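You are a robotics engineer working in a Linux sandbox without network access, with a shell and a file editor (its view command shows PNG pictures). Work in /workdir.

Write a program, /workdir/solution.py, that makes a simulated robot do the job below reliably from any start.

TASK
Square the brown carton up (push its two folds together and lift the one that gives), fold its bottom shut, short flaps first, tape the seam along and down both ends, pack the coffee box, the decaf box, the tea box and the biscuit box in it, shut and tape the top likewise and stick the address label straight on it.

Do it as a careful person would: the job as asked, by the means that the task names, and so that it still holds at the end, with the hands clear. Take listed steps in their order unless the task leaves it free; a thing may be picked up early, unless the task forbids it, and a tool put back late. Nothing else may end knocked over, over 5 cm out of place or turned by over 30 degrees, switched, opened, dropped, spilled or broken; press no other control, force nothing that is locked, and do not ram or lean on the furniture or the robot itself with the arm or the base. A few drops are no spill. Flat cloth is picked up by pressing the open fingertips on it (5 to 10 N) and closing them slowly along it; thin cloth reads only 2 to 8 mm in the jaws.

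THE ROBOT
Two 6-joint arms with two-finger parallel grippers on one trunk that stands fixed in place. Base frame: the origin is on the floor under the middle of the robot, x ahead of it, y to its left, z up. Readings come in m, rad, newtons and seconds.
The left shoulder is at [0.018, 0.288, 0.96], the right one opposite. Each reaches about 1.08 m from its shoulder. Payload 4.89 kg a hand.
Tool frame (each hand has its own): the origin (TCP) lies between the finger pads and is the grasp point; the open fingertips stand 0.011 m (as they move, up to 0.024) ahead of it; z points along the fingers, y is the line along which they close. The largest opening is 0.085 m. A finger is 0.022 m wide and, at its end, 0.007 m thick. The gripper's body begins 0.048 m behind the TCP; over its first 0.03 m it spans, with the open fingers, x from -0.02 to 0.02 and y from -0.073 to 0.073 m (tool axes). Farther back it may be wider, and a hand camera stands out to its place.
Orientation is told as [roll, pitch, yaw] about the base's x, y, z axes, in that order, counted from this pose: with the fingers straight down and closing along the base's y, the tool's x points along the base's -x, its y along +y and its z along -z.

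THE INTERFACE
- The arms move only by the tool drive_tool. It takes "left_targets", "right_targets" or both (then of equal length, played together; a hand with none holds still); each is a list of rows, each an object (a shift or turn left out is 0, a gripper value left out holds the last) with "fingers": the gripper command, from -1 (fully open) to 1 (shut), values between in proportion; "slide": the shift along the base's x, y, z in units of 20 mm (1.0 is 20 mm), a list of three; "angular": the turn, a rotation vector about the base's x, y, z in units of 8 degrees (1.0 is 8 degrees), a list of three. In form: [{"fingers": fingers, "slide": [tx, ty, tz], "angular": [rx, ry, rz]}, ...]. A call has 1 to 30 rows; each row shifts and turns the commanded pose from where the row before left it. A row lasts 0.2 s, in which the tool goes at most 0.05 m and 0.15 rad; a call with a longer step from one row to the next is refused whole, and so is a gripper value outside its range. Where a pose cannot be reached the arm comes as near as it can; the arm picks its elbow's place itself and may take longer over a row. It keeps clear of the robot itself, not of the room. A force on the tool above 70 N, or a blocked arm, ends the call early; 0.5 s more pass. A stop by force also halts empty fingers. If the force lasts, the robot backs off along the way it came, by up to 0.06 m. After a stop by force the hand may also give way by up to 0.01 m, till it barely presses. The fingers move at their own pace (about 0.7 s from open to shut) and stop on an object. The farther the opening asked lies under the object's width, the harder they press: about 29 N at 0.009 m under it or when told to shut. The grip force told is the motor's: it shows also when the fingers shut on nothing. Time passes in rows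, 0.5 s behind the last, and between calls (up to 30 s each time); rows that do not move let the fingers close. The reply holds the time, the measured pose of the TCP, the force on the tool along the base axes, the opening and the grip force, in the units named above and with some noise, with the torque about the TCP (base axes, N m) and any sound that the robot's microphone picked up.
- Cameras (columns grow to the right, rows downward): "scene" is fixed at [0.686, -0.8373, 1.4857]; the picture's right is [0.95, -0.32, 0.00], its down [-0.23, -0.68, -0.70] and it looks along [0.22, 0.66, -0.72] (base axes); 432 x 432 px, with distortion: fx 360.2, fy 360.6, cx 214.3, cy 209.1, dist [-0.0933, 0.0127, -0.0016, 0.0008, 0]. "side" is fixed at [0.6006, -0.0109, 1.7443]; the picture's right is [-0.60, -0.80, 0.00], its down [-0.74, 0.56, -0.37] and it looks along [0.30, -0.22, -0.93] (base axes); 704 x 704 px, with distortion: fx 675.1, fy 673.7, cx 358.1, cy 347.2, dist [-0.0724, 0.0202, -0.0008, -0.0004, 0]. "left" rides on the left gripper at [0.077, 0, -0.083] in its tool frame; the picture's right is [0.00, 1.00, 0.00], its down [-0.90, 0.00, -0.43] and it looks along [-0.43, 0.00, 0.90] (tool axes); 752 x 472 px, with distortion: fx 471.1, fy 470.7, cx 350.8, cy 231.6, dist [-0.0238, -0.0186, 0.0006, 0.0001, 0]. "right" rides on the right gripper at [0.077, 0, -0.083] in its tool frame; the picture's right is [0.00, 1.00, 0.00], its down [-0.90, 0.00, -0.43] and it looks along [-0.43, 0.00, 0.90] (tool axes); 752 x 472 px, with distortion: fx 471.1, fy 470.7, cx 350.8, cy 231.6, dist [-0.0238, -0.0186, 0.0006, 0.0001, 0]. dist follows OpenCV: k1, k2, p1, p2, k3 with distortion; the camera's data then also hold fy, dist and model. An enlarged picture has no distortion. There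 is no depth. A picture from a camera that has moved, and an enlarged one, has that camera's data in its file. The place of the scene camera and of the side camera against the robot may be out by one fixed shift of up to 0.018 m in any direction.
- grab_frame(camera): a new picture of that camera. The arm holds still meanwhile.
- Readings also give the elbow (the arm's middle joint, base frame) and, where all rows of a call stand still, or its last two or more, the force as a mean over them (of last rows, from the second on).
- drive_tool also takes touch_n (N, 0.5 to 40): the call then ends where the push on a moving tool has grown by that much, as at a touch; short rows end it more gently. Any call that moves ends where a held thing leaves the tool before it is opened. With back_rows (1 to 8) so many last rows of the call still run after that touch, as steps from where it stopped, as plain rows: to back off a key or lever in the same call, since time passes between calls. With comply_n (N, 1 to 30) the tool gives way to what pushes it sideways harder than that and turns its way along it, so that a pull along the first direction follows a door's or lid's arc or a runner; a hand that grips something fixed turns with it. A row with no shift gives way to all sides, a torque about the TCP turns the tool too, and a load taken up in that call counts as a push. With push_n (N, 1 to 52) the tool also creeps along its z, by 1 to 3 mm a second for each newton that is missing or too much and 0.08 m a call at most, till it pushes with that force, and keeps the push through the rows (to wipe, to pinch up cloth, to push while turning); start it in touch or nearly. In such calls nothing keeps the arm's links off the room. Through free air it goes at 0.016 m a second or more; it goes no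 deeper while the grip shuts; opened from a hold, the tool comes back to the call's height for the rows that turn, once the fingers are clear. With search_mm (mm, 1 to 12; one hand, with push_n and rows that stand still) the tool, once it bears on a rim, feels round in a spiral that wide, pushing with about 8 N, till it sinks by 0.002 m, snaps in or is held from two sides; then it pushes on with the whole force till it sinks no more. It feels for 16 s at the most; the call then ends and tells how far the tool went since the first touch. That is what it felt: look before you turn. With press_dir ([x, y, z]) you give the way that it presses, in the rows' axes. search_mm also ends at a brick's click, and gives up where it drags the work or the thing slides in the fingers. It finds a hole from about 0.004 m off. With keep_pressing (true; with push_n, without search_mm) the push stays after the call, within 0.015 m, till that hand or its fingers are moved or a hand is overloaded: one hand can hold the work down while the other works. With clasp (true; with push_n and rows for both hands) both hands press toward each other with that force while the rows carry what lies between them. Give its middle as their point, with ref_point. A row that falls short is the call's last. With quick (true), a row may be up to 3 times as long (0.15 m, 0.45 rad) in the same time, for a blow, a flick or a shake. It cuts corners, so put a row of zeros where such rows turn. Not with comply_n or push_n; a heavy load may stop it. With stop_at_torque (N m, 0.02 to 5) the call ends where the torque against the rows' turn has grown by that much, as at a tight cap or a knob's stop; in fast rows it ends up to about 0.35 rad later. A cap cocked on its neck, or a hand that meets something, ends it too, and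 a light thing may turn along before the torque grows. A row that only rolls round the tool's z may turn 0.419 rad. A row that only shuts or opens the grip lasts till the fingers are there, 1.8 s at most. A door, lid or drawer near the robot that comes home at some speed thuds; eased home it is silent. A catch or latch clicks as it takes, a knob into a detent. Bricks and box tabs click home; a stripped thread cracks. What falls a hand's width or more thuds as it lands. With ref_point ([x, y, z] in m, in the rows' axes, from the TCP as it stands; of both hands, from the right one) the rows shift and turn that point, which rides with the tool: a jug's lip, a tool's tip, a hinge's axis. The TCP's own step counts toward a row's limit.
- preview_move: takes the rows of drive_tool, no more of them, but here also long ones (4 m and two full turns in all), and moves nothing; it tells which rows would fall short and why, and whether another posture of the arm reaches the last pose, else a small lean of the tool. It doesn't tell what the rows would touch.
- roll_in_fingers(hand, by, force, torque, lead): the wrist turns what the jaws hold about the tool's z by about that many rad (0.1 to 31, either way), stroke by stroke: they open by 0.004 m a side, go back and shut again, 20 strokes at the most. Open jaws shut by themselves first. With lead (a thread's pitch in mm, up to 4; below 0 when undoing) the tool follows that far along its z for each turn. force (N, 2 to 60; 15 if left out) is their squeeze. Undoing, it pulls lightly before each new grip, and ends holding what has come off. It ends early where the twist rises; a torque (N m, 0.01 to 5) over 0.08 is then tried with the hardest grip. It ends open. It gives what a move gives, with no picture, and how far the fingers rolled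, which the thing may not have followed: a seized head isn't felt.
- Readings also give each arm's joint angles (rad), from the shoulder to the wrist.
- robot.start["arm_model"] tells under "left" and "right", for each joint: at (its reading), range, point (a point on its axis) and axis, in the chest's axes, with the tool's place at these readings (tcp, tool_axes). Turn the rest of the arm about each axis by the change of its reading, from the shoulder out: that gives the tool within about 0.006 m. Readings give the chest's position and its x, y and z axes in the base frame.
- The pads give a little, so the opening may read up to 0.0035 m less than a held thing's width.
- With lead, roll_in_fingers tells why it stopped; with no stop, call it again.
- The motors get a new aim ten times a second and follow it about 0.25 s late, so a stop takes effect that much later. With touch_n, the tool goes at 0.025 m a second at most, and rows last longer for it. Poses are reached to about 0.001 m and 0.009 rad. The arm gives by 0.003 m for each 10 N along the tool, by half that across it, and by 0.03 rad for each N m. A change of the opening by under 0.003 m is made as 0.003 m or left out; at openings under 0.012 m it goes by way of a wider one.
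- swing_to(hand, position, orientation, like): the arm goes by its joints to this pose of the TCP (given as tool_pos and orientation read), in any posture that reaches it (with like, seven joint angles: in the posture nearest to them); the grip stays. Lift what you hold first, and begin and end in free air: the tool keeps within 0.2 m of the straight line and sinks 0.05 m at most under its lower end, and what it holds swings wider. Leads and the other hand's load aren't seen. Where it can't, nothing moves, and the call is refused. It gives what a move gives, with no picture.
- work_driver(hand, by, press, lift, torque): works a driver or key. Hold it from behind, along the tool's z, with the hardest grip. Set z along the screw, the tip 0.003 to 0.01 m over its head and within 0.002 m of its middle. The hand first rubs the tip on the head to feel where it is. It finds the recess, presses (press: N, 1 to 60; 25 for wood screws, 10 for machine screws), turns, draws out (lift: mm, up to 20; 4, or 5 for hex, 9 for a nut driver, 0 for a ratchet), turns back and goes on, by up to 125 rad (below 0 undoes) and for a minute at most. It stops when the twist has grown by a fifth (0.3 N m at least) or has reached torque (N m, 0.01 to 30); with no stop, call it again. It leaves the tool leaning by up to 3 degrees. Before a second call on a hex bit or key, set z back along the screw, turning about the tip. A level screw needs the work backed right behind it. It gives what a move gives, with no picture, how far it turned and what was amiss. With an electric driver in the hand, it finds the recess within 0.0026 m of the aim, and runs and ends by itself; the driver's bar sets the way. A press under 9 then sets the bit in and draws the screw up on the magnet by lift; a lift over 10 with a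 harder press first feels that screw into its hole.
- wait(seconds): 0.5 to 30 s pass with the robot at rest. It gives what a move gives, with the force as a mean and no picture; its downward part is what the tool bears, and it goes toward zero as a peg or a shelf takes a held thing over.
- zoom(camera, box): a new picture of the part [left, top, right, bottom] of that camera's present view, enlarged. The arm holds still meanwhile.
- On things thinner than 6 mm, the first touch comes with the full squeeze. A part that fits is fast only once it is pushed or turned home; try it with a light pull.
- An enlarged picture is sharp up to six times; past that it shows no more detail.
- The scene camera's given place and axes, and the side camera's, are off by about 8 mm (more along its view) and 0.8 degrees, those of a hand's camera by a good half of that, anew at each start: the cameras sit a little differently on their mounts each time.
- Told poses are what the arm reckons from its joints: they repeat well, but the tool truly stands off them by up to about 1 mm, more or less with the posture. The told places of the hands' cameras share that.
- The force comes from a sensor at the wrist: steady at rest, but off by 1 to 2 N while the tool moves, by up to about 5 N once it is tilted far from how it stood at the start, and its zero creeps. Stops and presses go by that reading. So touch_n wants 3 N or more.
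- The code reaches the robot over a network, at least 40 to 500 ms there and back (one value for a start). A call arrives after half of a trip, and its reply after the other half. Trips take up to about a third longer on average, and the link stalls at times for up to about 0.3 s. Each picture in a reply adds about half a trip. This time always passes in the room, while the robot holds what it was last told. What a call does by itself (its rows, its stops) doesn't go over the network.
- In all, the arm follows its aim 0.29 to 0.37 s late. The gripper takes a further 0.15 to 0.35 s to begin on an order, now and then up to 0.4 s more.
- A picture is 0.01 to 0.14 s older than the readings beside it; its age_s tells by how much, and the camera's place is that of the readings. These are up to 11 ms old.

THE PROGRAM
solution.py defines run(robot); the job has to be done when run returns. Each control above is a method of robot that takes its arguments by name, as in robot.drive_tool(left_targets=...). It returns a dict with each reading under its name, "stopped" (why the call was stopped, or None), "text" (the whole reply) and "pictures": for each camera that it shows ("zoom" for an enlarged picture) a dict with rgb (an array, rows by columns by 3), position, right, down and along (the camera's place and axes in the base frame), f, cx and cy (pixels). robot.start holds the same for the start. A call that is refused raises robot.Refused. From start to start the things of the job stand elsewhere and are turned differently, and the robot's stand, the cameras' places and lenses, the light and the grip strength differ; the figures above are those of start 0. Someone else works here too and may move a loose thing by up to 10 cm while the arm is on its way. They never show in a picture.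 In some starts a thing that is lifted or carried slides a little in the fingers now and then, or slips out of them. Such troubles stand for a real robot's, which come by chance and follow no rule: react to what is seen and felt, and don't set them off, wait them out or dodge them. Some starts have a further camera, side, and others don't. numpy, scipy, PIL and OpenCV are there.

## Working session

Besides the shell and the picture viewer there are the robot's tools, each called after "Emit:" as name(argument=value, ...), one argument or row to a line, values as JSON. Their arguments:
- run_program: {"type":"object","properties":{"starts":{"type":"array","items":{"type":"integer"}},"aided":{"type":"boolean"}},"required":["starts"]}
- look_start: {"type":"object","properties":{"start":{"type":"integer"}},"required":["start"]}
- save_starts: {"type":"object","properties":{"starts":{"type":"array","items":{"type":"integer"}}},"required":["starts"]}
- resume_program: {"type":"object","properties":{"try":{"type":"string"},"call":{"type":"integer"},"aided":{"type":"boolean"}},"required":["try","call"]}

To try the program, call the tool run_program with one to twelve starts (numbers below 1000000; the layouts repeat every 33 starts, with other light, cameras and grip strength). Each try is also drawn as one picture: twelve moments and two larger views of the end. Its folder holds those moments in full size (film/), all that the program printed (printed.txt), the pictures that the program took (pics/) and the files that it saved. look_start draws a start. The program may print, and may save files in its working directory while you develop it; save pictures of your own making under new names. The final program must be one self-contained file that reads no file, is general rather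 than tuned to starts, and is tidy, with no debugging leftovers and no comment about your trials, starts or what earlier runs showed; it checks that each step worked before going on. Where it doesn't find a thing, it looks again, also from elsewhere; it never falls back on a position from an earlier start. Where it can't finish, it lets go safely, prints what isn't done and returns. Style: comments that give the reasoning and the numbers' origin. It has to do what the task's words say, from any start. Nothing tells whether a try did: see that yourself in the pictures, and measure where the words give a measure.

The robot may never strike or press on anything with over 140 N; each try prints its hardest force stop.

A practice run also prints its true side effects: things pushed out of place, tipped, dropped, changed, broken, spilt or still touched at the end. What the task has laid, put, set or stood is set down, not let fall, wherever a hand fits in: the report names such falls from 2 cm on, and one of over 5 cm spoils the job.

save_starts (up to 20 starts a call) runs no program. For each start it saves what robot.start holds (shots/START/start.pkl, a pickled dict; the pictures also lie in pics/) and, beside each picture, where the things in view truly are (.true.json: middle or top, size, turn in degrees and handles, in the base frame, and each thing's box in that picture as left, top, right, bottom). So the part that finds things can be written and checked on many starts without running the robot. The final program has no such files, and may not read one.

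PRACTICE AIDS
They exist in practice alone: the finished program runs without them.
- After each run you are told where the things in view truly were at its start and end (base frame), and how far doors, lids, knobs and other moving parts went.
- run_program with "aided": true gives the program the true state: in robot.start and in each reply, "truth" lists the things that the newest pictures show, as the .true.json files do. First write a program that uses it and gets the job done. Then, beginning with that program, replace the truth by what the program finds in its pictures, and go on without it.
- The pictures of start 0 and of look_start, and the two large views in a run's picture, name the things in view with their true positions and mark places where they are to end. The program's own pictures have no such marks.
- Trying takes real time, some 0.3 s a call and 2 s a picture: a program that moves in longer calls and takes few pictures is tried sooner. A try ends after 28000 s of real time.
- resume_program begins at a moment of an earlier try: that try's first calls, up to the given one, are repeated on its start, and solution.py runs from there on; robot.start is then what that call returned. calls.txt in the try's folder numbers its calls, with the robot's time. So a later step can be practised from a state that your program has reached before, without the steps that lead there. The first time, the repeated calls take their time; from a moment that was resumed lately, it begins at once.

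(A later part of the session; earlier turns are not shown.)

```bash
cd /workdir; wc -l src/*; cat src/a_geometry.py
```

```text
  165 src/a_geometry.py
  287 src/b_arms.py
  331 src/c_eyes.py
  816 src/d_job.py
 1599 total
"""Square a flat carton, tape its bottom, pack four boxes, tape its top and label it.

Lengths are in metres, angles in degrees unless a name says otherwise, forces in newtons.
Everything is found with the two hand cameras and by touch. The carton is worked at the
bench's near edge, where both arms reach it. In the carton's own axes x points away from
the robot across the seam, y to the left along the seam and z up from the bench.
"""
import itertools
import math
import re
from collections import namedtuple

import cv2
import numpy as np
from scipy.optimize import least_squares
from scipy.spatial.transform import Rotation

X, Y, Z = np.eye(3)
LEFT, RIGHT = "left", "right"
HANDS = (LEFT, RIGHT)
SIDE = {LEFT: 1, RIGHT: -1}
OTHER = {LEFT: RIGHT, RIGHT: LEFT}

# The carton, as measured on it. Its creases turn about the card's inner face.
CARD = 0.0035
HALF_LONG, HALF_WIDE = 0.11, 0.075      # half the inner length and width
LONG_HINGE, SHORT_HINGE = 0.051, 0.047  # flap creases, from the middle of the walls
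FLAP = 0.075
HALF_TUBE = LONG_HINGE + FLAP           # middle of the walls to the edge of an open flap
HALF_SHUT = LONG_HINGE + CARD           # middle of the walls to the outside of a shut end
HALF_FLAT = HALF_LONG + HALF_WIDE       # middle of the flat carton to either fold

# The goods (length, width, height), in the order in which the task names them.
BOXES = {"coffee": (0.090, 0.056, 0.042), "decaf": (0.090, 0.056, 0.042),
         "tea": (0.075, 0.052, 0.040), "biscuit": (0.085, 0.048, 0.038)}

# The tape gun, lying on its side: x from the handle's middle to the nose, z up.
GUN_GRIP = np.array([0.0355, 0.0, 0.0325])  # close to the roll, so that it hangs level
GUN_HUB = np.array([0.1205, 0.0264, 0.029])
GUN_ROLLER = np.array([0.228, -0.034, 0.029])
ROLLER_RADIUS = 0.012
HANDLE_WIDTH = 0.022

# The label lies on the feeder and overhangs its front.
LABEL_LONG, LABEL_WIDE, LABEL_HEIGHT = 0.160, 0.062, 0.075


class Trouble(Exception):
    """A step went wrong. It is begun again, from what is seen then."""


def vec(*values):
    return np.array(values, float)


def unit(v):
    return np.asarray(v, float) / np.linalg.norm(v)


def sin(degrees):
    return np.sin(np.radians(degrees))


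def cos(degrees):
    return np.cos(np.radians(degrees))


def rot(axis, degrees):
    return Rotation.from_rotvec(unit(axis) * math.radians(degrees)).as_matrix()


def rotvec(matrix):
    return Rotation.from_matrix(matrix).as_rotvec()


def wrap(degrees, period=360):
    return (degrees + period / 2) % period - period / 2


def span(first, last, step):
    """Evenly spaced values from first to last, no farther apart than step."""
    return np.linspace(first, last, int(abs(last - first) / step) + 2)


# A hand's TCP, its axes (columns) and its opening; an opening of None holds the last one.
Pose = namedtuple("Pose", "p R w", defaults=[None])
DOWN = np.diag([-1.0, 1.0, -1.0])  # fingers down, closing along y, camera toward the robot
OPEN = 0.085
HALF_FINGER = 0.011


def tip_length(opening):
    """How far the fingertips stand ahead of the TCP; they advance as they close."""
    return float(np.interp(opening, [0.02, 0.04, 0.06, OPEN], [0.0241, 0.0224, 0.019, 0.011]))


def tip_at(point, axes, opening, across=0.0):
    """The pose that puts the fingers' end (shifted along the tool's x) on a point."""
    return Pose(point - axes @ vec(across, 0, tip_length(opening)), axes, opening)


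def moved(pose, shift):
    return pose._replace(p=pose.p + shift)


def lean(toward, tilt, spin=0.0):
    """Axes of a hand spun about the vertical, its wrist then tilted toward a heading."""
    return rot(rot(Z, toward) @ Y, tilt) @ rot(Z, spin) @ DOWN


class Place:
    """A point on the bench and a heading: the axes of a thing that stands there."""

    def __init__(self, origin, yaw):
        self.origin, self.yaw = np.asarray(origin, float), float(yaw)
        self.axes = rot(Z, yaw)

    def at(self, x=0.0, y=0.0, z=0.0):
        return self.origin + self.axes @ vec(x, y, z)

    def points(self, local):
        return self.origin + np.asarray(local) @ self.axes.T

    def local(self, points):
        return (np.asarray(points) - self.origin) @ self.axes

    def pose(self, local):
        return Pose(self.points(local.p), self.axes @ local.R, local.w)

    def shifted(self, x=0.0, y=0.0, turn=0.0):
        return Place(self.at(x, y), self.yaw + turn)

    def toward(self, other, share, turn_share=None):
        turn = wrap(other.yaw - self.yaw) * (share if turn_share is None else turn_share)
        return Place(self.origin + (other.origin - self.origin) * share, self.yaw + turn)

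    def near(self, other, distance, angle, period=360):
        return (np.linalg.norm(self.origin - other.origin) < distance
                and abs(wrap(self.yaw - other.yaw, period)) < angle)


class Block:
    """A box-shaped obstacle, given by two opposite corners in the axes of a place."""

    def __init__(self, place, low, high):
        self.place, self.low, self.high = place, np.asarray(low, float), np.asarray(high, float)

    def gap(self, balls):
        """The least distance to any of the balls (rows of x, y, z, radius)."""
        p = self.place.local(balls[:, :3])
        outside = np.maximum(self.low - p, p - self.high)
        distance = np.linalg.norm(np.maximum(outside, 0), axis=1) + np.minimum(outside.max(1), 0)
        return float((distance - balls[:, 3]).min())

    def foot(self):
        """Small balls all over its foot, to measure gaps on the bench."""
        grid = itertools.product(span(self.low[0], self.high[0], 0.02), span(self.low[1], self.high[1], 0.02), [0.01])
        points = self.place.points(list(grid))
        return np.c_[points, np.full(len(points), 0.001)]


def centred_block(place, length, width, height):
    return Block(place, (-length / 2, -width / 2, 0), (length / 2, width / 2, height))
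```

```bash
cd /workdir; cat src/b_arms.py
```

```text
# ---------------------------------------------------------------- the arms

# Link lengths, first-joint positions and joint ranges (rad) from the robot's arm model.
UPPER_ARM, FOREARM, WRIST_OFFSET, WRIST, TOOL = 0.4254, 0.392, 0.134, 0.1, 0.242
SHOULDER = {hand: vec(0.06, 0.42 * SIDE[hand], 0.96) for hand in HANDS}
JOINT_LOW = vec(-2.95, -1.64, 0.05, -1.13, 0.15, -2.95)  # the wrist stays off its singularity
JOINT_HIGH = vec(2.95, 1.94, 2.84, 4.74, 2.95, 2.95)
GIVE = 0.0004  # metres that a pressing hand and the carton give for each newton

Posture = namedtuple("Posture", "q slack elbow bend wrist normal")


def posture(hand, pose):
    """Joint angles (rad), spare reach and link positions of the elbow-up arm at a pose."""
    s = -SIDE[hand]
    z = pose.R[:, 2]
    wrist = pose.p - TOOL * z - SHOULDER[hand]
    heading = (math.atan2(wrist[1], wrist[0])
               - s * math.asin(min(1.0, WRIST_OFFSET / math.hypot(wrist[0], wrist[1]))))
    out = vec(math.cos(heading), math.sin(heading), 0)
    normal = s * np.cross(Z, out)
    q5 = math.acos(np.clip(z @ normal, -1, 1))
    pitch = math.atan2(-z @ out, -z[2])
    link = math.cos(pitch) * out - math.sin(pitch) * Z
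    bend = wrist - WRIST * link
    reach = math.hypot(bend @ out, bend[2])
    q3 = math.acos(np.clip((reach ** 2 - UPPER_ARM ** 2 - FOREARM ** 2) / (2 * UPPER_ARM * FOREARM), -1, 1))
    q2 = math.atan2(bend @ out, bend[2]) - math.atan2(FOREARM * math.sin(q3), UPPER_ARM + FOREARM * math.cos(q3))
    q4 = (q2 + q3 - pitch + 1.337) % (2 * math.pi) - 1.337
    q6 = s * math.atan2(-pose.R[:, 0] @ np.cross(z, link), -pose.R[:, 0] @ link)
    elbow = UPPER_ARM * (math.sin(q2) * out + math.cos(q2) * Z)
    return Posture(vec(s * heading, q2, q3, q4, q5, q6), UPPER_ARM + FOREARM - reach,
                   elbow + SHOULDER[hand], bend + SHOULDER[hand], wrist + SHOULDER[hand], normal)


def pose_from_joints(hand, q, opening=None):
    s = -SIDE[hand]
    out = vec(math.cos(s * q[0]), math.sin(s * q[0]), 0)
    normal = s * np.cross(Z, out)
    pitch = q[1] + q[2] - q[3]
    link = math.cos(pitch) * out - math.sin(pitch) * Z
    wrist = (SHOULDER[hand] + WRIST * link + WRIST_OFFSET * normal
             + UPPER_ARM * (math.sin(q[1]) * out + math.cos(q[1]) * Z)
             + FOREARM * (math.sin(q[1] + q[2]) * out + math.cos(q[1] + q[2]) * Z))
    z = normal * math.cos(q[4]) - (math.sin(pitch) * out + math.cos(pitch) * Z) * math.sin(q[4])
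    x = -math.cos(q[5]) * link - math.sin(s * q[5]) * np.cross(z, link)
    return Pose(wrist + TOOL * z, np.c_[x, np.cross(z, x), z], opening)


def in_reach(hand, pose, spare=0.012):
    arm = posture(hand, pose)
    return arm.slack > spare and bool(np.all(arm.q > JOINT_LOW) and np.all(arm.q < JOINT_HIGH))


def leaning_to_reach(hand, points, axes, opening, most=45):
    """The axes, tilted toward the shoulder no more than it takes to reach all the points."""
    back = SHOULDER[hand] - np.mean(points, axis=0)
    for tilt in range(0, most + 1, 3):
        tilted = rot(np.cross(Z, back), tilt) @ axes
        if all(in_reach(hand, tip_at(point, tilted, opening)) for point in points):
            return tilted
    raise Trouble(f"the {hand} arm does not reach {np.round(points[0], 2)}")


def rod(start, end, radius):
    """A row of balls that stands for a rounded rod."""
    count = int(np.linalg.norm(np.subtract(end, start)) / (0.8 * radius)) + 2
    return np.c_[np.linspace(start, end, count), np.full(count, radius)]


def placed(balls, origin, axes):
    return np.c_[balls[:, :3] @ axes.T + origin, balls[:, 3]]


def hand_balls(opening):
    """The gripper with its camera, in the tool's axes."""
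    tip = tip_length(opening)
    parts = [rod((0, 0, -0.23), (0, 0, -0.1), 0.04), rod((0, -0.02, -0.07), (0, 0.02, -0.07), 0.022),
             [(0.08, 0, -0.102, 0.026)], rod((-0.042, 0, -0.11), (-0.042, 0, -0.095), 0.017)]
    knuckle = np.interp(opening, [0, OPEN], [0.043, 0.056])
    for s in (1, -1):
        parts += [rod((0, s * knuckle, -0.08), (0, s * knuckle, -0.055), 0.02),
                  rod((0, s * knuckle, -0.05), (0, s * (opening / 2 + 0.014), tip - 0.047), 0.017),
                  rod((0, s * (opening / 2 + 0.004), tip - 0.04), (0, s * (opening / 2 + 0.003), tip - 0.009), 0.009)]
    return np.vstack(parts)


def arm_balls(hand, pose, load=None):
    """The whole arm at a pose, with what it carries (balls in the tool's axes)."""
    arm = posture(hand, pose)
    inward, link = arm.normal, (arm.wrist - arm.bend) / WRIST
    forearm_end = arm.bend - 0.127 * inward
    gripper = hand_balls(pose.w) if load is None else np.vstack([hand_balls(pose.w), load])
    return np.vstack([rod(SHOULDER[hand] + 0.138 * inward, arm.elbow + 0.138 * inward, 0.056),
                      rod(arm.elbow, arm.elbow + 0.15 * inward, 0.06), rod(arm.elbow, forearm_end, 0.044),
                      [(*forearm_end, 0.066)], rod(forearm_end, arm.bend, 0.044),
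                      rod(arm.bend - 0.025 * link, arm.wrist + 0.015 * link, 0.046),
                      placed(gripper, pose.p, pose.R)])


def ball_gap(first, second):
    distance = np.linalg.norm(first[:, None, :3] - second[None, :, :3], axis=2)
    return float((distance - first[:, 3:] - second[:, 3]).min())


class Arms:
    """Drives both hands through absolute poses and keeps track of what the robot was told."""

    def __init__(self, robot):
        self.robot, self.reply = robot, robot.start
        self.aim = {hand: self.pose(hand)._replace(w=OPEN) for hand in HANDS}
        self.load = dict.fromkeys(HANDS)  # balls of what each hand carries
        self.held = {}                    # the opening at which it was taken
        self.pressing = {}                # hands that are to keep bearing on the work

    def pose(self, hand):
        turn = Rotation.from_euler("xyz", self.reply[f"{hand}_orientation"]).as_matrix()
        return Pose(np.array(self.reply[f"{hand}_tool_pos"]), turn @ DOWN, self.opening(hand))

    def force(self, hand):
        return np.array(self.reply[f"{hand}_wrist_force"])

    def opening(self, hand):
        return self.reply[f"{hand}_gripper_width"]

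    def follow(self, paths, step=0.04, turn=7.0, touch=None, settle=False):
        """Drive hands through lists of poses together. Tells whether a touch ended it.

        step and turn are the most that one row (0.2 s) may go, so they set the speed.
        With settle, rows of rest are added, over which the robot averages the force.
        """
        for hand in paths:
            self.pressing.pop(hand, None)
        count = max(map(len, paths.values()))
        paths = {hand: list(path) + [path[-1]] * (count - len(path)) for hand, path in paths.items()}
        rows = self._split(paths, step, turn)
        rows += rows[-1:] * (3 if settle else 0)
        interruptions = 0
        while rows:
            batch, rows = rows[:30], rows[30:]
            stop = self._send(batch, touch)
            if stop is None:
                continue
            if "force on the tool changed" in stop:
                self._press_again()
                return True
            # Two parted fingers that leave a surface are reported as having lost something, and a
            # row that passes near the other arm can fall short; both only need carrying on.
            interruptions += 1
            if not ("held thing" in stop or "out of reach" in stop) or interruptions > 5:
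                raise Trouble(stop)
            self._press_again()
            rest = batch[int(re.search(r"row (\d+)", stop).group(1)) - 1:] + rows or batch[-1:]
            rows = self._split({hand: [row[hand] for row in rest] for hand in paths}, step, turn)
        return False

    def go(self, hand, pose, **how):
        return self.follow({hand: [pose]}, **how)

    def shift(self, hand, by, **how):
        return self.go(hand, moved(self.aim[hand], by), **how)

    def grip(self, hand, opening):
        self.go(hand, self.aim[hand]._replace(w=opening))
        return self.opening(hand)

    def feel(self, hand, expected, way, within=0.012, force=4.0):
        """Feel along a way for a surface expected at a pose. Gives how much farther it lay, or None."""
        if not self.follow({hand: [moved(expected, -way * within), moved(expected, way * (within + 0.004))]},
                           step=0.004, touch=force):
            return None
        return float((self.aim[hand].p - expected.p) @ way)

    def bear(self, hand, pose, way, force, zero, give=GIVE, tries=5):
        """Go to a pose, then along a way until the hand presses with a force, and keep pressing.

        zero is the force reading in free air. Gives how far the pose had to be corrected.
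        """
        extra = 0.0
        for attempt in range(tries):
            self.go(hand, moved(pose, way * extra), step=0.006, settle=True)
            missing = force - (zero - self.force(hand)) @ way
            if abs(missing) < max(0.8, 0.15 * force) or attempt == tries - 1:
                break
            extra += np.clip(missing * give, -0.006, 0.006)
        if missing > 0.6 * force:
            raise Trouble(f"the {hand} hand finds nothing to press on")
        self.pressing[hand] = self.aim[hand]
        return extra

    def carry(self, hand, balls):
        self.load[hand], self.held[hand] = balls, self.opening(hand)

    def _press_again(self):
        """A stop makes both arms yield, so a hand that was pressing has to lean in again."""
        if self.pressing:
            self._send([dict(self.pressing)], None)

    def _split(self, paths, step, turn):
        rows, last = [], {hand: self.aim[hand] for hand in paths}
        for goal in zip(*paths.values()):
            goal = {hand: pose if pose.w is not None else pose._replace(w=last[hand].w)
                    for hand, pose in zip(paths, goal)}
            shifts = {hand: goal[hand].p - last[hand].p for hand in paths}
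            turns = {hand: rotvec(goal[hand].R @ last[hand].R.T) for hand in paths}
            count = max(1, *(math.ceil(max(np.linalg.norm(shifts[hand]) / step,
                                           np.linalg.norm(turns[hand]) / math.radians(turn))) for hand in paths))
            for share in np.arange(1, count + 1) / count:
                rows.append({hand: Pose(last[hand].p + shifts[hand] * share,
                                        Rotation.from_rotvec(turns[hand] * share).as_matrix() @ last[hand].R,
                                        goal[hand].w) for hand in paths})
            last = goal
        return rows

    def _send(self, batch, touch):
        """One call of the robot. Gives the reason why it ended early, or None."""
        call = {} if touch is None else {"touch_n": touch}
        for hand in batch[0]:
            poses = [self.aim[hand]] + [row[hand] for row in batch]
            call[f"{hand}_targets"] = [{"slide": ((pose.p - last.p) / 0.02).tolist(),
                                        "angular": (np.degrees(rotvec(pose.R @ last.R.T)) / 8).tolist(),
                                        **({"fingers": 1 - 2 * pose.w / OPEN} if pose.w != last.w else {})}
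                                       for last, pose in zip(poses, poses[1:])]
        self.reply = self.robot.drive_tool(**call)
        self.aim.update(batch[-1])
        stop = next((line for line in self.reply["text"].splitlines() if line.startswith("stopped") or "out of reach" in line), None)
        if stop:  # the robot now takes the measured poses for the commanded ones
            for hand in HANDS if self.reply["stopped"] else batch[0]:
                self.aim[hand] = self.pose(hand)._replace(w=self.aim[hand].w)
        for hand in HANDS:
            if self.load[hand] is not None and (stop and "held thing" in stop and f"({hand}" in stop
                                                or self.opening(hand) < self.held[hand] - 0.002):
                self.load[hand] = None
                raise Trouble(f"the {hand} hand has lost what it carried")
        return stop

    def apart(self, hand, pose):
        """The gap that the other arm leaves to a hand at a pose."""
        return ball_gap(arm_balls(hand, pose._replace(w=self.aim[hand].w if pose.w is None else pose.w), self.load[hand]),
                        arm_balls(OTHER[hand], self.aim[OTHER[hand]], self.load[OTHER[hand]]))

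    def route(self, hand, goal, obstacles, margin=0.012):
        """Poses that lead to the goal clear of the obstacles and the other arm, or None.

        The joints move evenly from pose to pose, which keeps them within their ranges. Where
        the direct way is blocked, both ends are lifted, and then also drawn toward the shoulder.
        """
        start = self.aim[hand]
        goal = goal if goal.w is not None else goal._replace(w=start.w)
        other = arm_balls(OTHER[hand], self.aim[OTHER[hand]], self.load[OTHER[hand]])
        widest = max(start.w, goal.w) if self.load[hand] is None else self.opening(hand)

        def gaps(pose):
            balls = arm_balls(hand, pose._replace(w=widest), self.load[hand])
            return vec(ball_gap(balls, other) - 0.02, *(block.gap(balls) for block in obstacles))

        def between(first, second):
            q0, q1 = posture(hand, first).q, posture(hand, second).q
            count = int(max(np.abs(q1 - q0).max() / 0.08, np.linalg.norm(second.p - first.p) / 0.03)) + 1
            return [pose_from_joints(hand, q, goal.w) for q in np.linspace(q0, q1, count + 1)[1:]]

        def raised(pose, height, drawn):
            point = pose.p + drawn * unit((SHOULDER[hand] - pose.p) * (1, 1, 0))
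            point[2] = max(point[2], height)
            axes = leaning_to_reach(hand, [point + pose.R[:, 2] * tip_length(goal.w)], pose.R, goal.w)
            return Pose(point, axes, goal.w)

        if not in_reach(hand, goal, 0.004):
            return None
        # An end that already lies closer than the margin may keep that distance.
        needed = np.minimum(margin, np.minimum(gaps(start), gaps(goal)) - 0.003)
        low = min(start.p[2], goal.p[2])
        for drawn, lift in itertools.product(((0, 0), (0.12, 0), (0, 0.12), (0.12, 0.12), (0.25, 0.25)),
                                             (0, 0.05, 0.1, 0.16, 0.22, 0.3, 0.38)):
            try:
                stops = [start, raised(start, low + lift, 0), raised(start, low + lift, drawn[0]),
                         raised(goal, low + lift, drawn[1]), raised(goal, low + lift, 0), goal]
            except Trouble:
                continue
            path = [pose for first, second in zip(stops, stops[1:])
                    if np.linalg.norm(first.p - second.p) > 1e-6 or not np.allclose(first.R, second.R)
                    for pose in between(first, second)]
            if all(np.all(gaps(pose) >= needed) for pose in path):
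                return path[:-1] + [goal]
        return None
```

```bash
cd /workdir; cat src/c_eyes.py
```

```text
# ---------------------------------------------------------------- seeing

BENCH_GUESS = 0.74  # an ordinary bench's height, until it has been felt
CAMERA = vec(0.077, 0, -0.083)  # on the hand, in the tool's axes
CAMERA_AXES = np.c_[(0, 1, 0), (-0.9021, 0, -0.4315), (-0.4315, 0, 0.9021)]  # right, down, along

# Hue (middle, half range) and the chroma from which it counts, both against the bench's grey.
COLOURS = {"coffee": (-30, 19, 0.2), "decaf": (85, 32, 0.14), "tea": (36, 14, 0.3), "biscuit": (200, 35, 0.16),
           "carton": (10, 11, 0.38), "gun": (-32, 19, 0.55)}


def camera_pose(eye, target, spin=0.0):
    """The pose of an open hand whose camera stands at eye and looks at target."""
    along = unit(target - eye)
    right = rot(Z, spin) @ Y
    right = unit(right - along * (right @ along))
    axes = Rotation.from_matrix(np.c_[right, np.cross(along, right), along] @ CAMERA_AXES.T).as_matrix()
    return Pose(eye - axes @ CAMERA, axes, OPEN)


def ramp(value, low, high):
    return np.clip((value - low) / (high - low), 0, 1)


def corners(xs, ys, zs):
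    return np.array(list(itertools.product(xs, ys, zs)), float)


class Shape(namedtuple("Shape", "kind shear short near far", defaults=[90.0, 0.0, 0.0, 0.0])):
    """How the carton lies and is folded.

    kind: "flat", "tube" (lying open), "inverted" (standing on its top flaps), "lying" (with the
    bottom shut and facing away) or "upright". shear is the angle between its walls; short, near
    and far tell how far the upper flaps of a standing carton are folded in.
    """

    @property
    def middle(self):
        """The height of the middle of the walls."""
        return {"flat": 0.0055, "inverted": HALF_TUBE, "upright": HALF_SHUT}.get(self.kind, HALF_WIDE * sin(self.shear) + CARD)

    def parts(self):
        """The corners of its convex parts, in its own axes."""
        if self.kind == "flat":
            return [corners((-HALF_TUBE, HALF_TUBE), (-HALF_FLAT, HALF_FLAT), (0.001, 0.01))]
        wide, long, skew = HALF_WIDE * sin(self.shear) + CARD, HALF_LONG + CARD, HALF_WIDE * cos(self.shear)
        if self.kind in ("tube", "lying"):
            back = HALF_TUBE if self.kind == "tube" else HALF_SHUT
            return [np.vstack([corners((-HALF_TUBE, back), (-long - s * skew, long - s * skew), [wide + s * wide]) for s in (-1, 1)])]
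        ends = {s: (-long - s * skew, long - s * skew) for s in (-1, 1)}
        parts = [np.vstack([corners([s * wide], ends[s], (0, self.middle + LONG_HINGE)) for s in ends])]
        for s, angle in ((-1, self.near), (1, self.far)):
            parts.append(np.vstack([corners([s * (HALF_WIDE * sin(self.shear) + CARD * cos(angle) - r * sin(angle))],
                                            np.add(ends[s], (CARD, -CARD)),
                                            [self.middle + LONG_HINGE + CARD * sin(angle) + r * cos(angle)]) for r in (0, FLAP)]))
        for end in (0, 1):
            inward = 1 - 2 * end
            parts.append(np.array([(s * (wide - 2 * CARD), ends[s][end] + inward * r * sin(self.short),
                                    self.middle + SHORT_HINGE + r * cos(self.short)) for s in ends for r in (0, FLAP)]))
        return parts

    def block(self, place):
        points = np.vstack(self.parts())
        return Block(place, points.min(0) * (1, 1, 0), points.max(0))


def thing_parts(name):
    """The convex parts of a thing that show its colour."""
    if name == "flat":
        return Shape("flat").parts()
    if name == "label":
        return [corners((-LABEL_LONG / 2, LABEL_LONG / 2), (-LABEL_WIDE / 2, LABEL_WIDE / 2), [LABEL_HEIGHT])]
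    if name == "gun":  # the handle, and the hub of the roll
        hub = [GUN_HUB + (0.036 * cos(a), 0.036 * sin(a), 0.027) for a in range(0, 360, 20)]
        return [corners((-0.065, 0.065), (-HANDLE_WIDTH / 2, HANDLE_WIDTH / 2), (0.016, 0.04)), np.array(hub)]
    length, width, height = BOXES[name]
    return [corners((-length / 2, length / 2), (-width / 2, width / 2), (0, height))]


def climb(score, start, steps, halvings=5):
    """The best values near start, found by trying a step each way, with ever smaller steps."""
    best, steps = np.array(start, float), np.array(steps, float)
    top = score(best)
    for _ in range(halvings + 1):
        for _ in range(25):
            before = best
            for step in np.diag(steps):
                for trial in (best + step, best - step):
                    value = score(trial)
                    if value > top:
                        best, top = trial, value
                        break
            if best is before:
                break
        steps /= 2
    return best, top


class Picture:
    """An undistorted picture of a hand camera, with its colours measured against the bench."""

    def __init__(self, hand, data, mount, pose, balls):
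        """pose is that of the camera's hand, and balls stand for the other arm."""
        self.hand = hand
        self.lens = np.array([[data["f"], 0, data["cx"]], [0, data.get("fy", data["f"]), data["cy"]], [0, 0, 1]])
        self.rgb = cv2.undistort(data["rgb"], self.lens, np.asarray(data.get("dist", np.zeros(5)), float))
        self.told = np.asarray(data["position"], float), np.c_[data["right"], data["down"], data["along"]]
        self.remount(mount)
        inner, tip = pose.w / 2 - 0.003, tip_length(pose.w) + 0.003
        fingers = [corners((-x, x), (s * inner, s * outer), zs) @ pose.R.T + pose.p for s in (1, -1)
                   for x, outer, zs in ((0.014, inner + 0.015, (tip - 0.04, tip)), (0.022, 0.076, (-0.05, tip - 0.03)))]
        clear = 1 - self.outline(fingers)
        for *centre, radius in balls:
            x, y, depth = (centre - self.position) @ self.axes
            if depth > radius + 0.012:
                size = data["f"] * (radius + 0.007) * math.hypot(x, y, depth) / depth ** 2
                cv2.circle(clear, tuple(map(int, self.project(centre))), int(size), 0, -1)
        self.clear = clear > 0
        red, green, blue = np.log(cv2.GaussianBlur(self.rgb.astype(np.float32), (0, 0), 0.9) + 8).transpose(2, 0, 1)
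        shades = np.stack([red - blue, 2 * green - red - blue, (red + green + blue) / 3])
        grey = self.clear & (np.abs(shades[0] + 0.1) < 0.25) & (np.abs(shades[1]) < 0.2) & (shades[2] > 4.2)
        bench = np.median(shades[:, grey], axis=1) if grey.any() else vec(0, 0, 5)
        warm, green, self.light = shades - bench[:, None, None].astype(np.float32)
        self.hue, self.chroma = np.degrees(np.arctan2(green, warm)), np.hypot(warm, green)

    def remount(self, mount):
        """Correct the told place of the camera by a shift and a turn in its own axes."""
        position, axes = self.told
        self.position, self.axes = position + axes @ mount[:3], axes @ Rotation.from_rotvec(mount[3:]).as_matrix()

    def project(self, points):
        seen = (np.asarray(points) - self.position) @ self.axes @ self.lens.T
        return seen[..., :2] / np.maximum(seen[..., 2:], 0.02)

    def rays(self, pixels):
        rays = np.c_[pixels, np.ones(len(pixels))] @ np.linalg.inv(self.lens).T @ self.axes.T
        return rays / np.linalg.norm(rays, axis=1, keepdims=True)

    def sample(self, image, grid):
        """The image's values at a grid of points; 0 where the picture does not show them."""
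        return cv2.remap(image, self.project(grid).astype(np.float32), None, cv2.INTER_LINEAR)

    def outline(self, parts):
        mask = np.zeros(self.rgb.shape[:2], np.uint8)
        for part in parts:
            cv2.fillConvexPoly(mask, cv2.convexHull(np.round(self.project(part) * 16).astype(np.int32)), 1, shift=4)
        return mask

    def white(self):
        top = max(0.25, np.percentile(self.light[self.clear], 99.7))
        return ramp(self.light, 0.4 * top, 0.7 * top) * ramp(self.chroma, 0.5, 0.35)

    def evidence(self, name, white=0.8):
        """For each pixel, from -1 to 1, how much it looks like the thing; 0 where it is hidden."""
        if name == "bench":
            like = ramp(self.chroma, 0.35, 0.22) * ramp(self.light, -0.75, -0.5)
        elif name == "label":
            like = cv2.morphologyEx(self.white(), cv2.MORPH_CLOSE, np.ones((5, 5)))
        else:
            hue, spread, chroma = COLOURS["carton" if name == "flat" else name]
            like = ramp(self.chroma, 0.6 * chroma, 1.4 * chroma) * ramp(np.abs(wrap(self.hue - hue)), spread + 3, spread - 3)
            if name in BOXES:  # each has a white band, and its top can glare
                like = np.maximum(like, white * self.white())
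            else:  # the floor is a much darker brown than card in the shade
                like *= ramp(self.light, -1.3, -0.9)
        return ((2 * like - 1) * self.clear).astype(np.float32)


def level_grid(xs, ys, z):
    return np.stack([*np.meshgrid(xs, ys, indexing="ij"), np.full((len(xs), len(ys)), z)], axis=-1)


class Eyes:
    """Finds things by fitting their outlines to the colours in pictures of the hand cameras."""

    CELL = 0.004
    XS, YS = np.arange(0.3, 1.25, CELL), np.arange(-1.0, 0.75, CELL)  # all that the arms can reach

    def __init__(self, robot):
        self.robot, self.height = robot, BENCH_GUESS
        self.mounts = {hand: np.zeros(6) for hand in HANDS}

    def picture(self, hand, pose, balls):
        return Picture(hand, self.robot.grab_frame(camera=hand)["pictures"][hand], self.mounts[hand], pose, balls)

    def calibrate(self, pictures):
        """Find how the cameras really sit: rays to the same bit of print have to meet."""
        cell = 0.0008
        grid = level_grid(np.arange(0.5, 1.2, cell), np.arange(-0.5, 0.5, cell), self.height + 0.04)
        sift, features = cv2.SIFT_create(contrastThreshold=0.02), []
        for picture in pictures:  # seen from straight above, the print looks alike in all of them
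            seen = cv2.erode(picture.sample(picture.clear.astype(np.uint8), grid), np.ones((15, 15)))
            keys, looks = sift.detectAndCompute(picture.sample(cv2.cvtColor(picture.rgb, cv2.COLOR_RGB2GRAY), grid), seen)
            points = grid[0, 0] + np.array([(key.pt[1], key.pt[0], 0) for key in keys]).reshape(-1, 3) * cell
            features.append((picture, points, looks))
        pairs = []
        for (first, points, looks), (second, other_points, other_looks) in itertools.combinations(features, 2):
            if len(points) > 1 and len(other_points) > 1:
                matches = [(best.queryIdx, best.trainIdx) for best, rival in cv2.BFMatcher().knnMatch(looks, other_looks, 2)
                           if best.distance < 0.8 * rival.distance
                           and np.linalg.norm(points[best.queryIdx] - other_points[best.trainIdx]) < 0.08]
                if matches:
                    own, others = np.array(matches).T
                    pairs.append((first, first.project(points[own]), second, second.project(other_points[others])))

        def misses(mounts):
            """By how many half millimetres the rays miss, and how far the mounts are off in usual errors."""
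            self.mounts = dict(zip(HANDS, mounts.reshape(2, 6) * np.repeat((0.004, 0.007), 3)))
            for picture in pictures:
                picture.remount(self.mounts[picture.hand])
            gaps = []
            for first, pixels, second, other_pixels in pairs:
                across = np.cross(first.rays(pixels), second.rays(other_pixels))
                gaps.append(across @ (second.position - first.position) / (np.linalg.norm(across, axis=1) + 1e-6) / 0.0005)
            return np.concatenate([*gaps, mounts])

        mounts = np.zeros(12)
        for tolerance in (10, 3, 1):
            mounts = least_squares(misses, mounts, loss="cauchy", f_scale=tolerance).x
        return int(np.sum(np.abs(misses(mounts)[:-12]) < 2))

    def top_view(self, pictures, images, height):
        """The mean of some images over a level plane; 0 where none of them shows it."""
        grid = level_grid(self.XS, self.YS, self.height + height)
        views = sum(picture.sample(picture.clear.astype(np.float32), grid) for picture in pictures)
        return sum(picture.sample(image, grid) for picture, image in zip(pictures, images)) / np.maximum(views, 1)

    def bench(self, pictures):
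        """The bench as a block that stands on its near edge, or None."""
        view = self.top_view(pictures, [picture.evidence("bench") for picture in pictures], 0) > 0.3
        rows = view.mean(axis=1)
        edge = int(np.argmax(rows > 0.35 * rows.max()))
        columns = np.flatnonzero(view[edge + 2:edge + 60].mean(axis=0) > 0.4)
        if len(columns) < 100:
            return None
        return Block(Place((self.XS[edge], 0, self.height), 0), (0, self.YS[columns[0]], -0.04), (0.8, self.YS[columns[-1]], 0))

    def agreement(self, pictures, images, parts):
        """How well an outline is filled with its colour and how little spills over it, from -1 to 1."""
        inside, around = [], []
        for picture, image in zip(pictures, images):
            mask = picture.outline(parts)
            inside.append(image[(mask > 0) & picture.clear])
            around.append(image[(cv2.dilate(mask, np.ones((17, 17))) > cv2.dilate(mask, np.ones((5, 5)))) & picture.clear])
        inside, around = np.concatenate(inside), np.concatenate(around)
        return float(inside.mean() - around.mean()) / 2 if min(len(inside), len(around)) > 300 else -1.0

    def fit(self, pictures, images, model, start, steps):
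        """The values for which a model's outlines gather the most evidence, and their agreement."""
        def gathered(values):
            parts = model(values)
            masks = (picture.outline(parts) for picture in pictures)
            return sum(cv2.mean(image, mask)[0] * cv2.countNonZero(mask) for image, mask in zip(images, masks))

        values, total = climb(gathered, start, steps)
        return values, total, self.agreement(pictures, images, model(values))

    def place(self, values):
        return Place((values[0], values[1], self.height), values[2])

    def find(self, name, pictures, area):
        """Where a thing lies, with its middle over a block, or None if no picture shows it well."""
        parts = thing_parts(name)
        view = self.top_view(pictures, [picture.evidence(name, 0.6) for picture in pictures], parts[0][:, 2].max())
        reach = int(np.linalg.norm(np.vstack(parts)[:, :2], axis=1).max() / self.CELL) + 5
        cells = area.place.local(level_grid(self.XS, self.YS, 0))[..., :2]
        allowed = np.all((cells > area.low[:2]) & (cells < area.high[:2]), axis=-1)
        best = (-1.0,)
        for yaw in range(0, 360, 5) if name == "gun" else range(-90, 90, 5):
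            foot = np.zeros((2 * reach + 1, 2 * reach + 1), np.uint8)
            for part in parts:
                cells = (part @ rot(Z, yaw).T)[:, 1::-1] / self.CELL + reach
                cv2.fillConvexPoly(foot, cv2.convexHull(np.round(cells).astype(np.int32)), 1)
            ring = cv2.dilate(foot, np.ones((7, 7))) - foot
            match = allowed * cv2.filter2D(view, -1, foot / foot.sum() - 0.7 * ring / ring.sum(), borderType=cv2.BORDER_CONSTANT)
            row, column = np.unravel_index(match.argmax(), match.shape)
            best = max(best, (match[row, column], self.XS[row], self.YS[column], yaw))
        values, _, agreement = self.fit(pictures, [picture.evidence(name) for picture in pictures],
                                        lambda values: [self.place(values).points(part) for part in parts],
                                        best[1:], (0.006, 0.006, 4))
        self.last = best[0], agreement
        return self.place(values) if agreement > 0.55 else None

    def carton(self, pictures, guess, shapes):
        """The place and shape that fit best, starting from a guess and some shapes, or None."""
        images, fits = [picture.evidence("carton") for picture in pictures], []
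        for shape in shapes:
            free = {"tube": ("shear",), "inverted": ("shear", "near", "far"), "upright": ("near", "far")}.get(shape.kind, ())

            def folded(values):
                return shape._replace(**{key: float(np.clip(angle, -15, 135 if key == "shear" else 92))
                                         for key, angle in zip(free, values[3:])})

            values, total, agreement = self.fit(
                pictures, images, lambda values: [self.place(values).points(part) for part in folded(values).parts()],
                (*guess.origin[:2], guess.yaw, *(getattr(shape, key) for key in free)), (0.012, 0.012, 4, *[12] * len(free)))
            fits.append((total, agreement, self.place(values), folded(values)))
        _, agreement, place, shape = max(fits, key=lambda fit: fit[0])
        self.last = agreement
        return (place, shape) if agreement > 0.55 else None

    def taped(self, pictures, place, top):
        """Whether tape lies along the seam and down both ends, given a picture of each end.

        Tape is redder than card by a tenth, or less blue where the red is overexposed. So the
        middle 24 mm of the strip's 48 are compared with the card on both sides of it.
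        """
        across = np.r_[span(-0.012, 0.012, 0.002), span(-0.06, -0.04, 0.002), span(0.04, 0.06, 0.002)]
        middle = np.abs(across) < 0.02
        for picture in pictures:
            side = SIDE[picture.hand]
            stations = ([(side * y, top) for y in span(0, HALF_LONG - 0.012, 0.01)]
                        + [(side * (HALF_LONG + CARD), top - drop) for drop in (0.018, 0.026, 0.034)])
            grid = place.points([[(x, y, z) for x in across] for y, z in stations])
            red, green, blue = np.log(picture.sample(picture.rgb, grid) + 8.0).transpose(2, 0, 1)
            contrast = np.max([shade[:, middle].mean(axis=1) - shade[:, ~middle].mean(axis=1)
                               for shade in (red - green, (red - blue) / 3)], axis=0)
            self.last = contrast
            if contrast.min() < 0.035:
                return False
        return True

    def label(self, picture, guess, parts):
        """Where the label is, near a guess and given its parts in the guess's axes, or None."""
        values, _, agreement = self.fit([picture], [picture.evidence("label")],
                                        lambda values: [guess.shifted(*values).points(part) for part in parts],
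                                        (0, 0, 0), (0.006, 0.006, 4))
        self.last = agreement
        return guess.shifted(*values) if agreement > 0.5 else None
```

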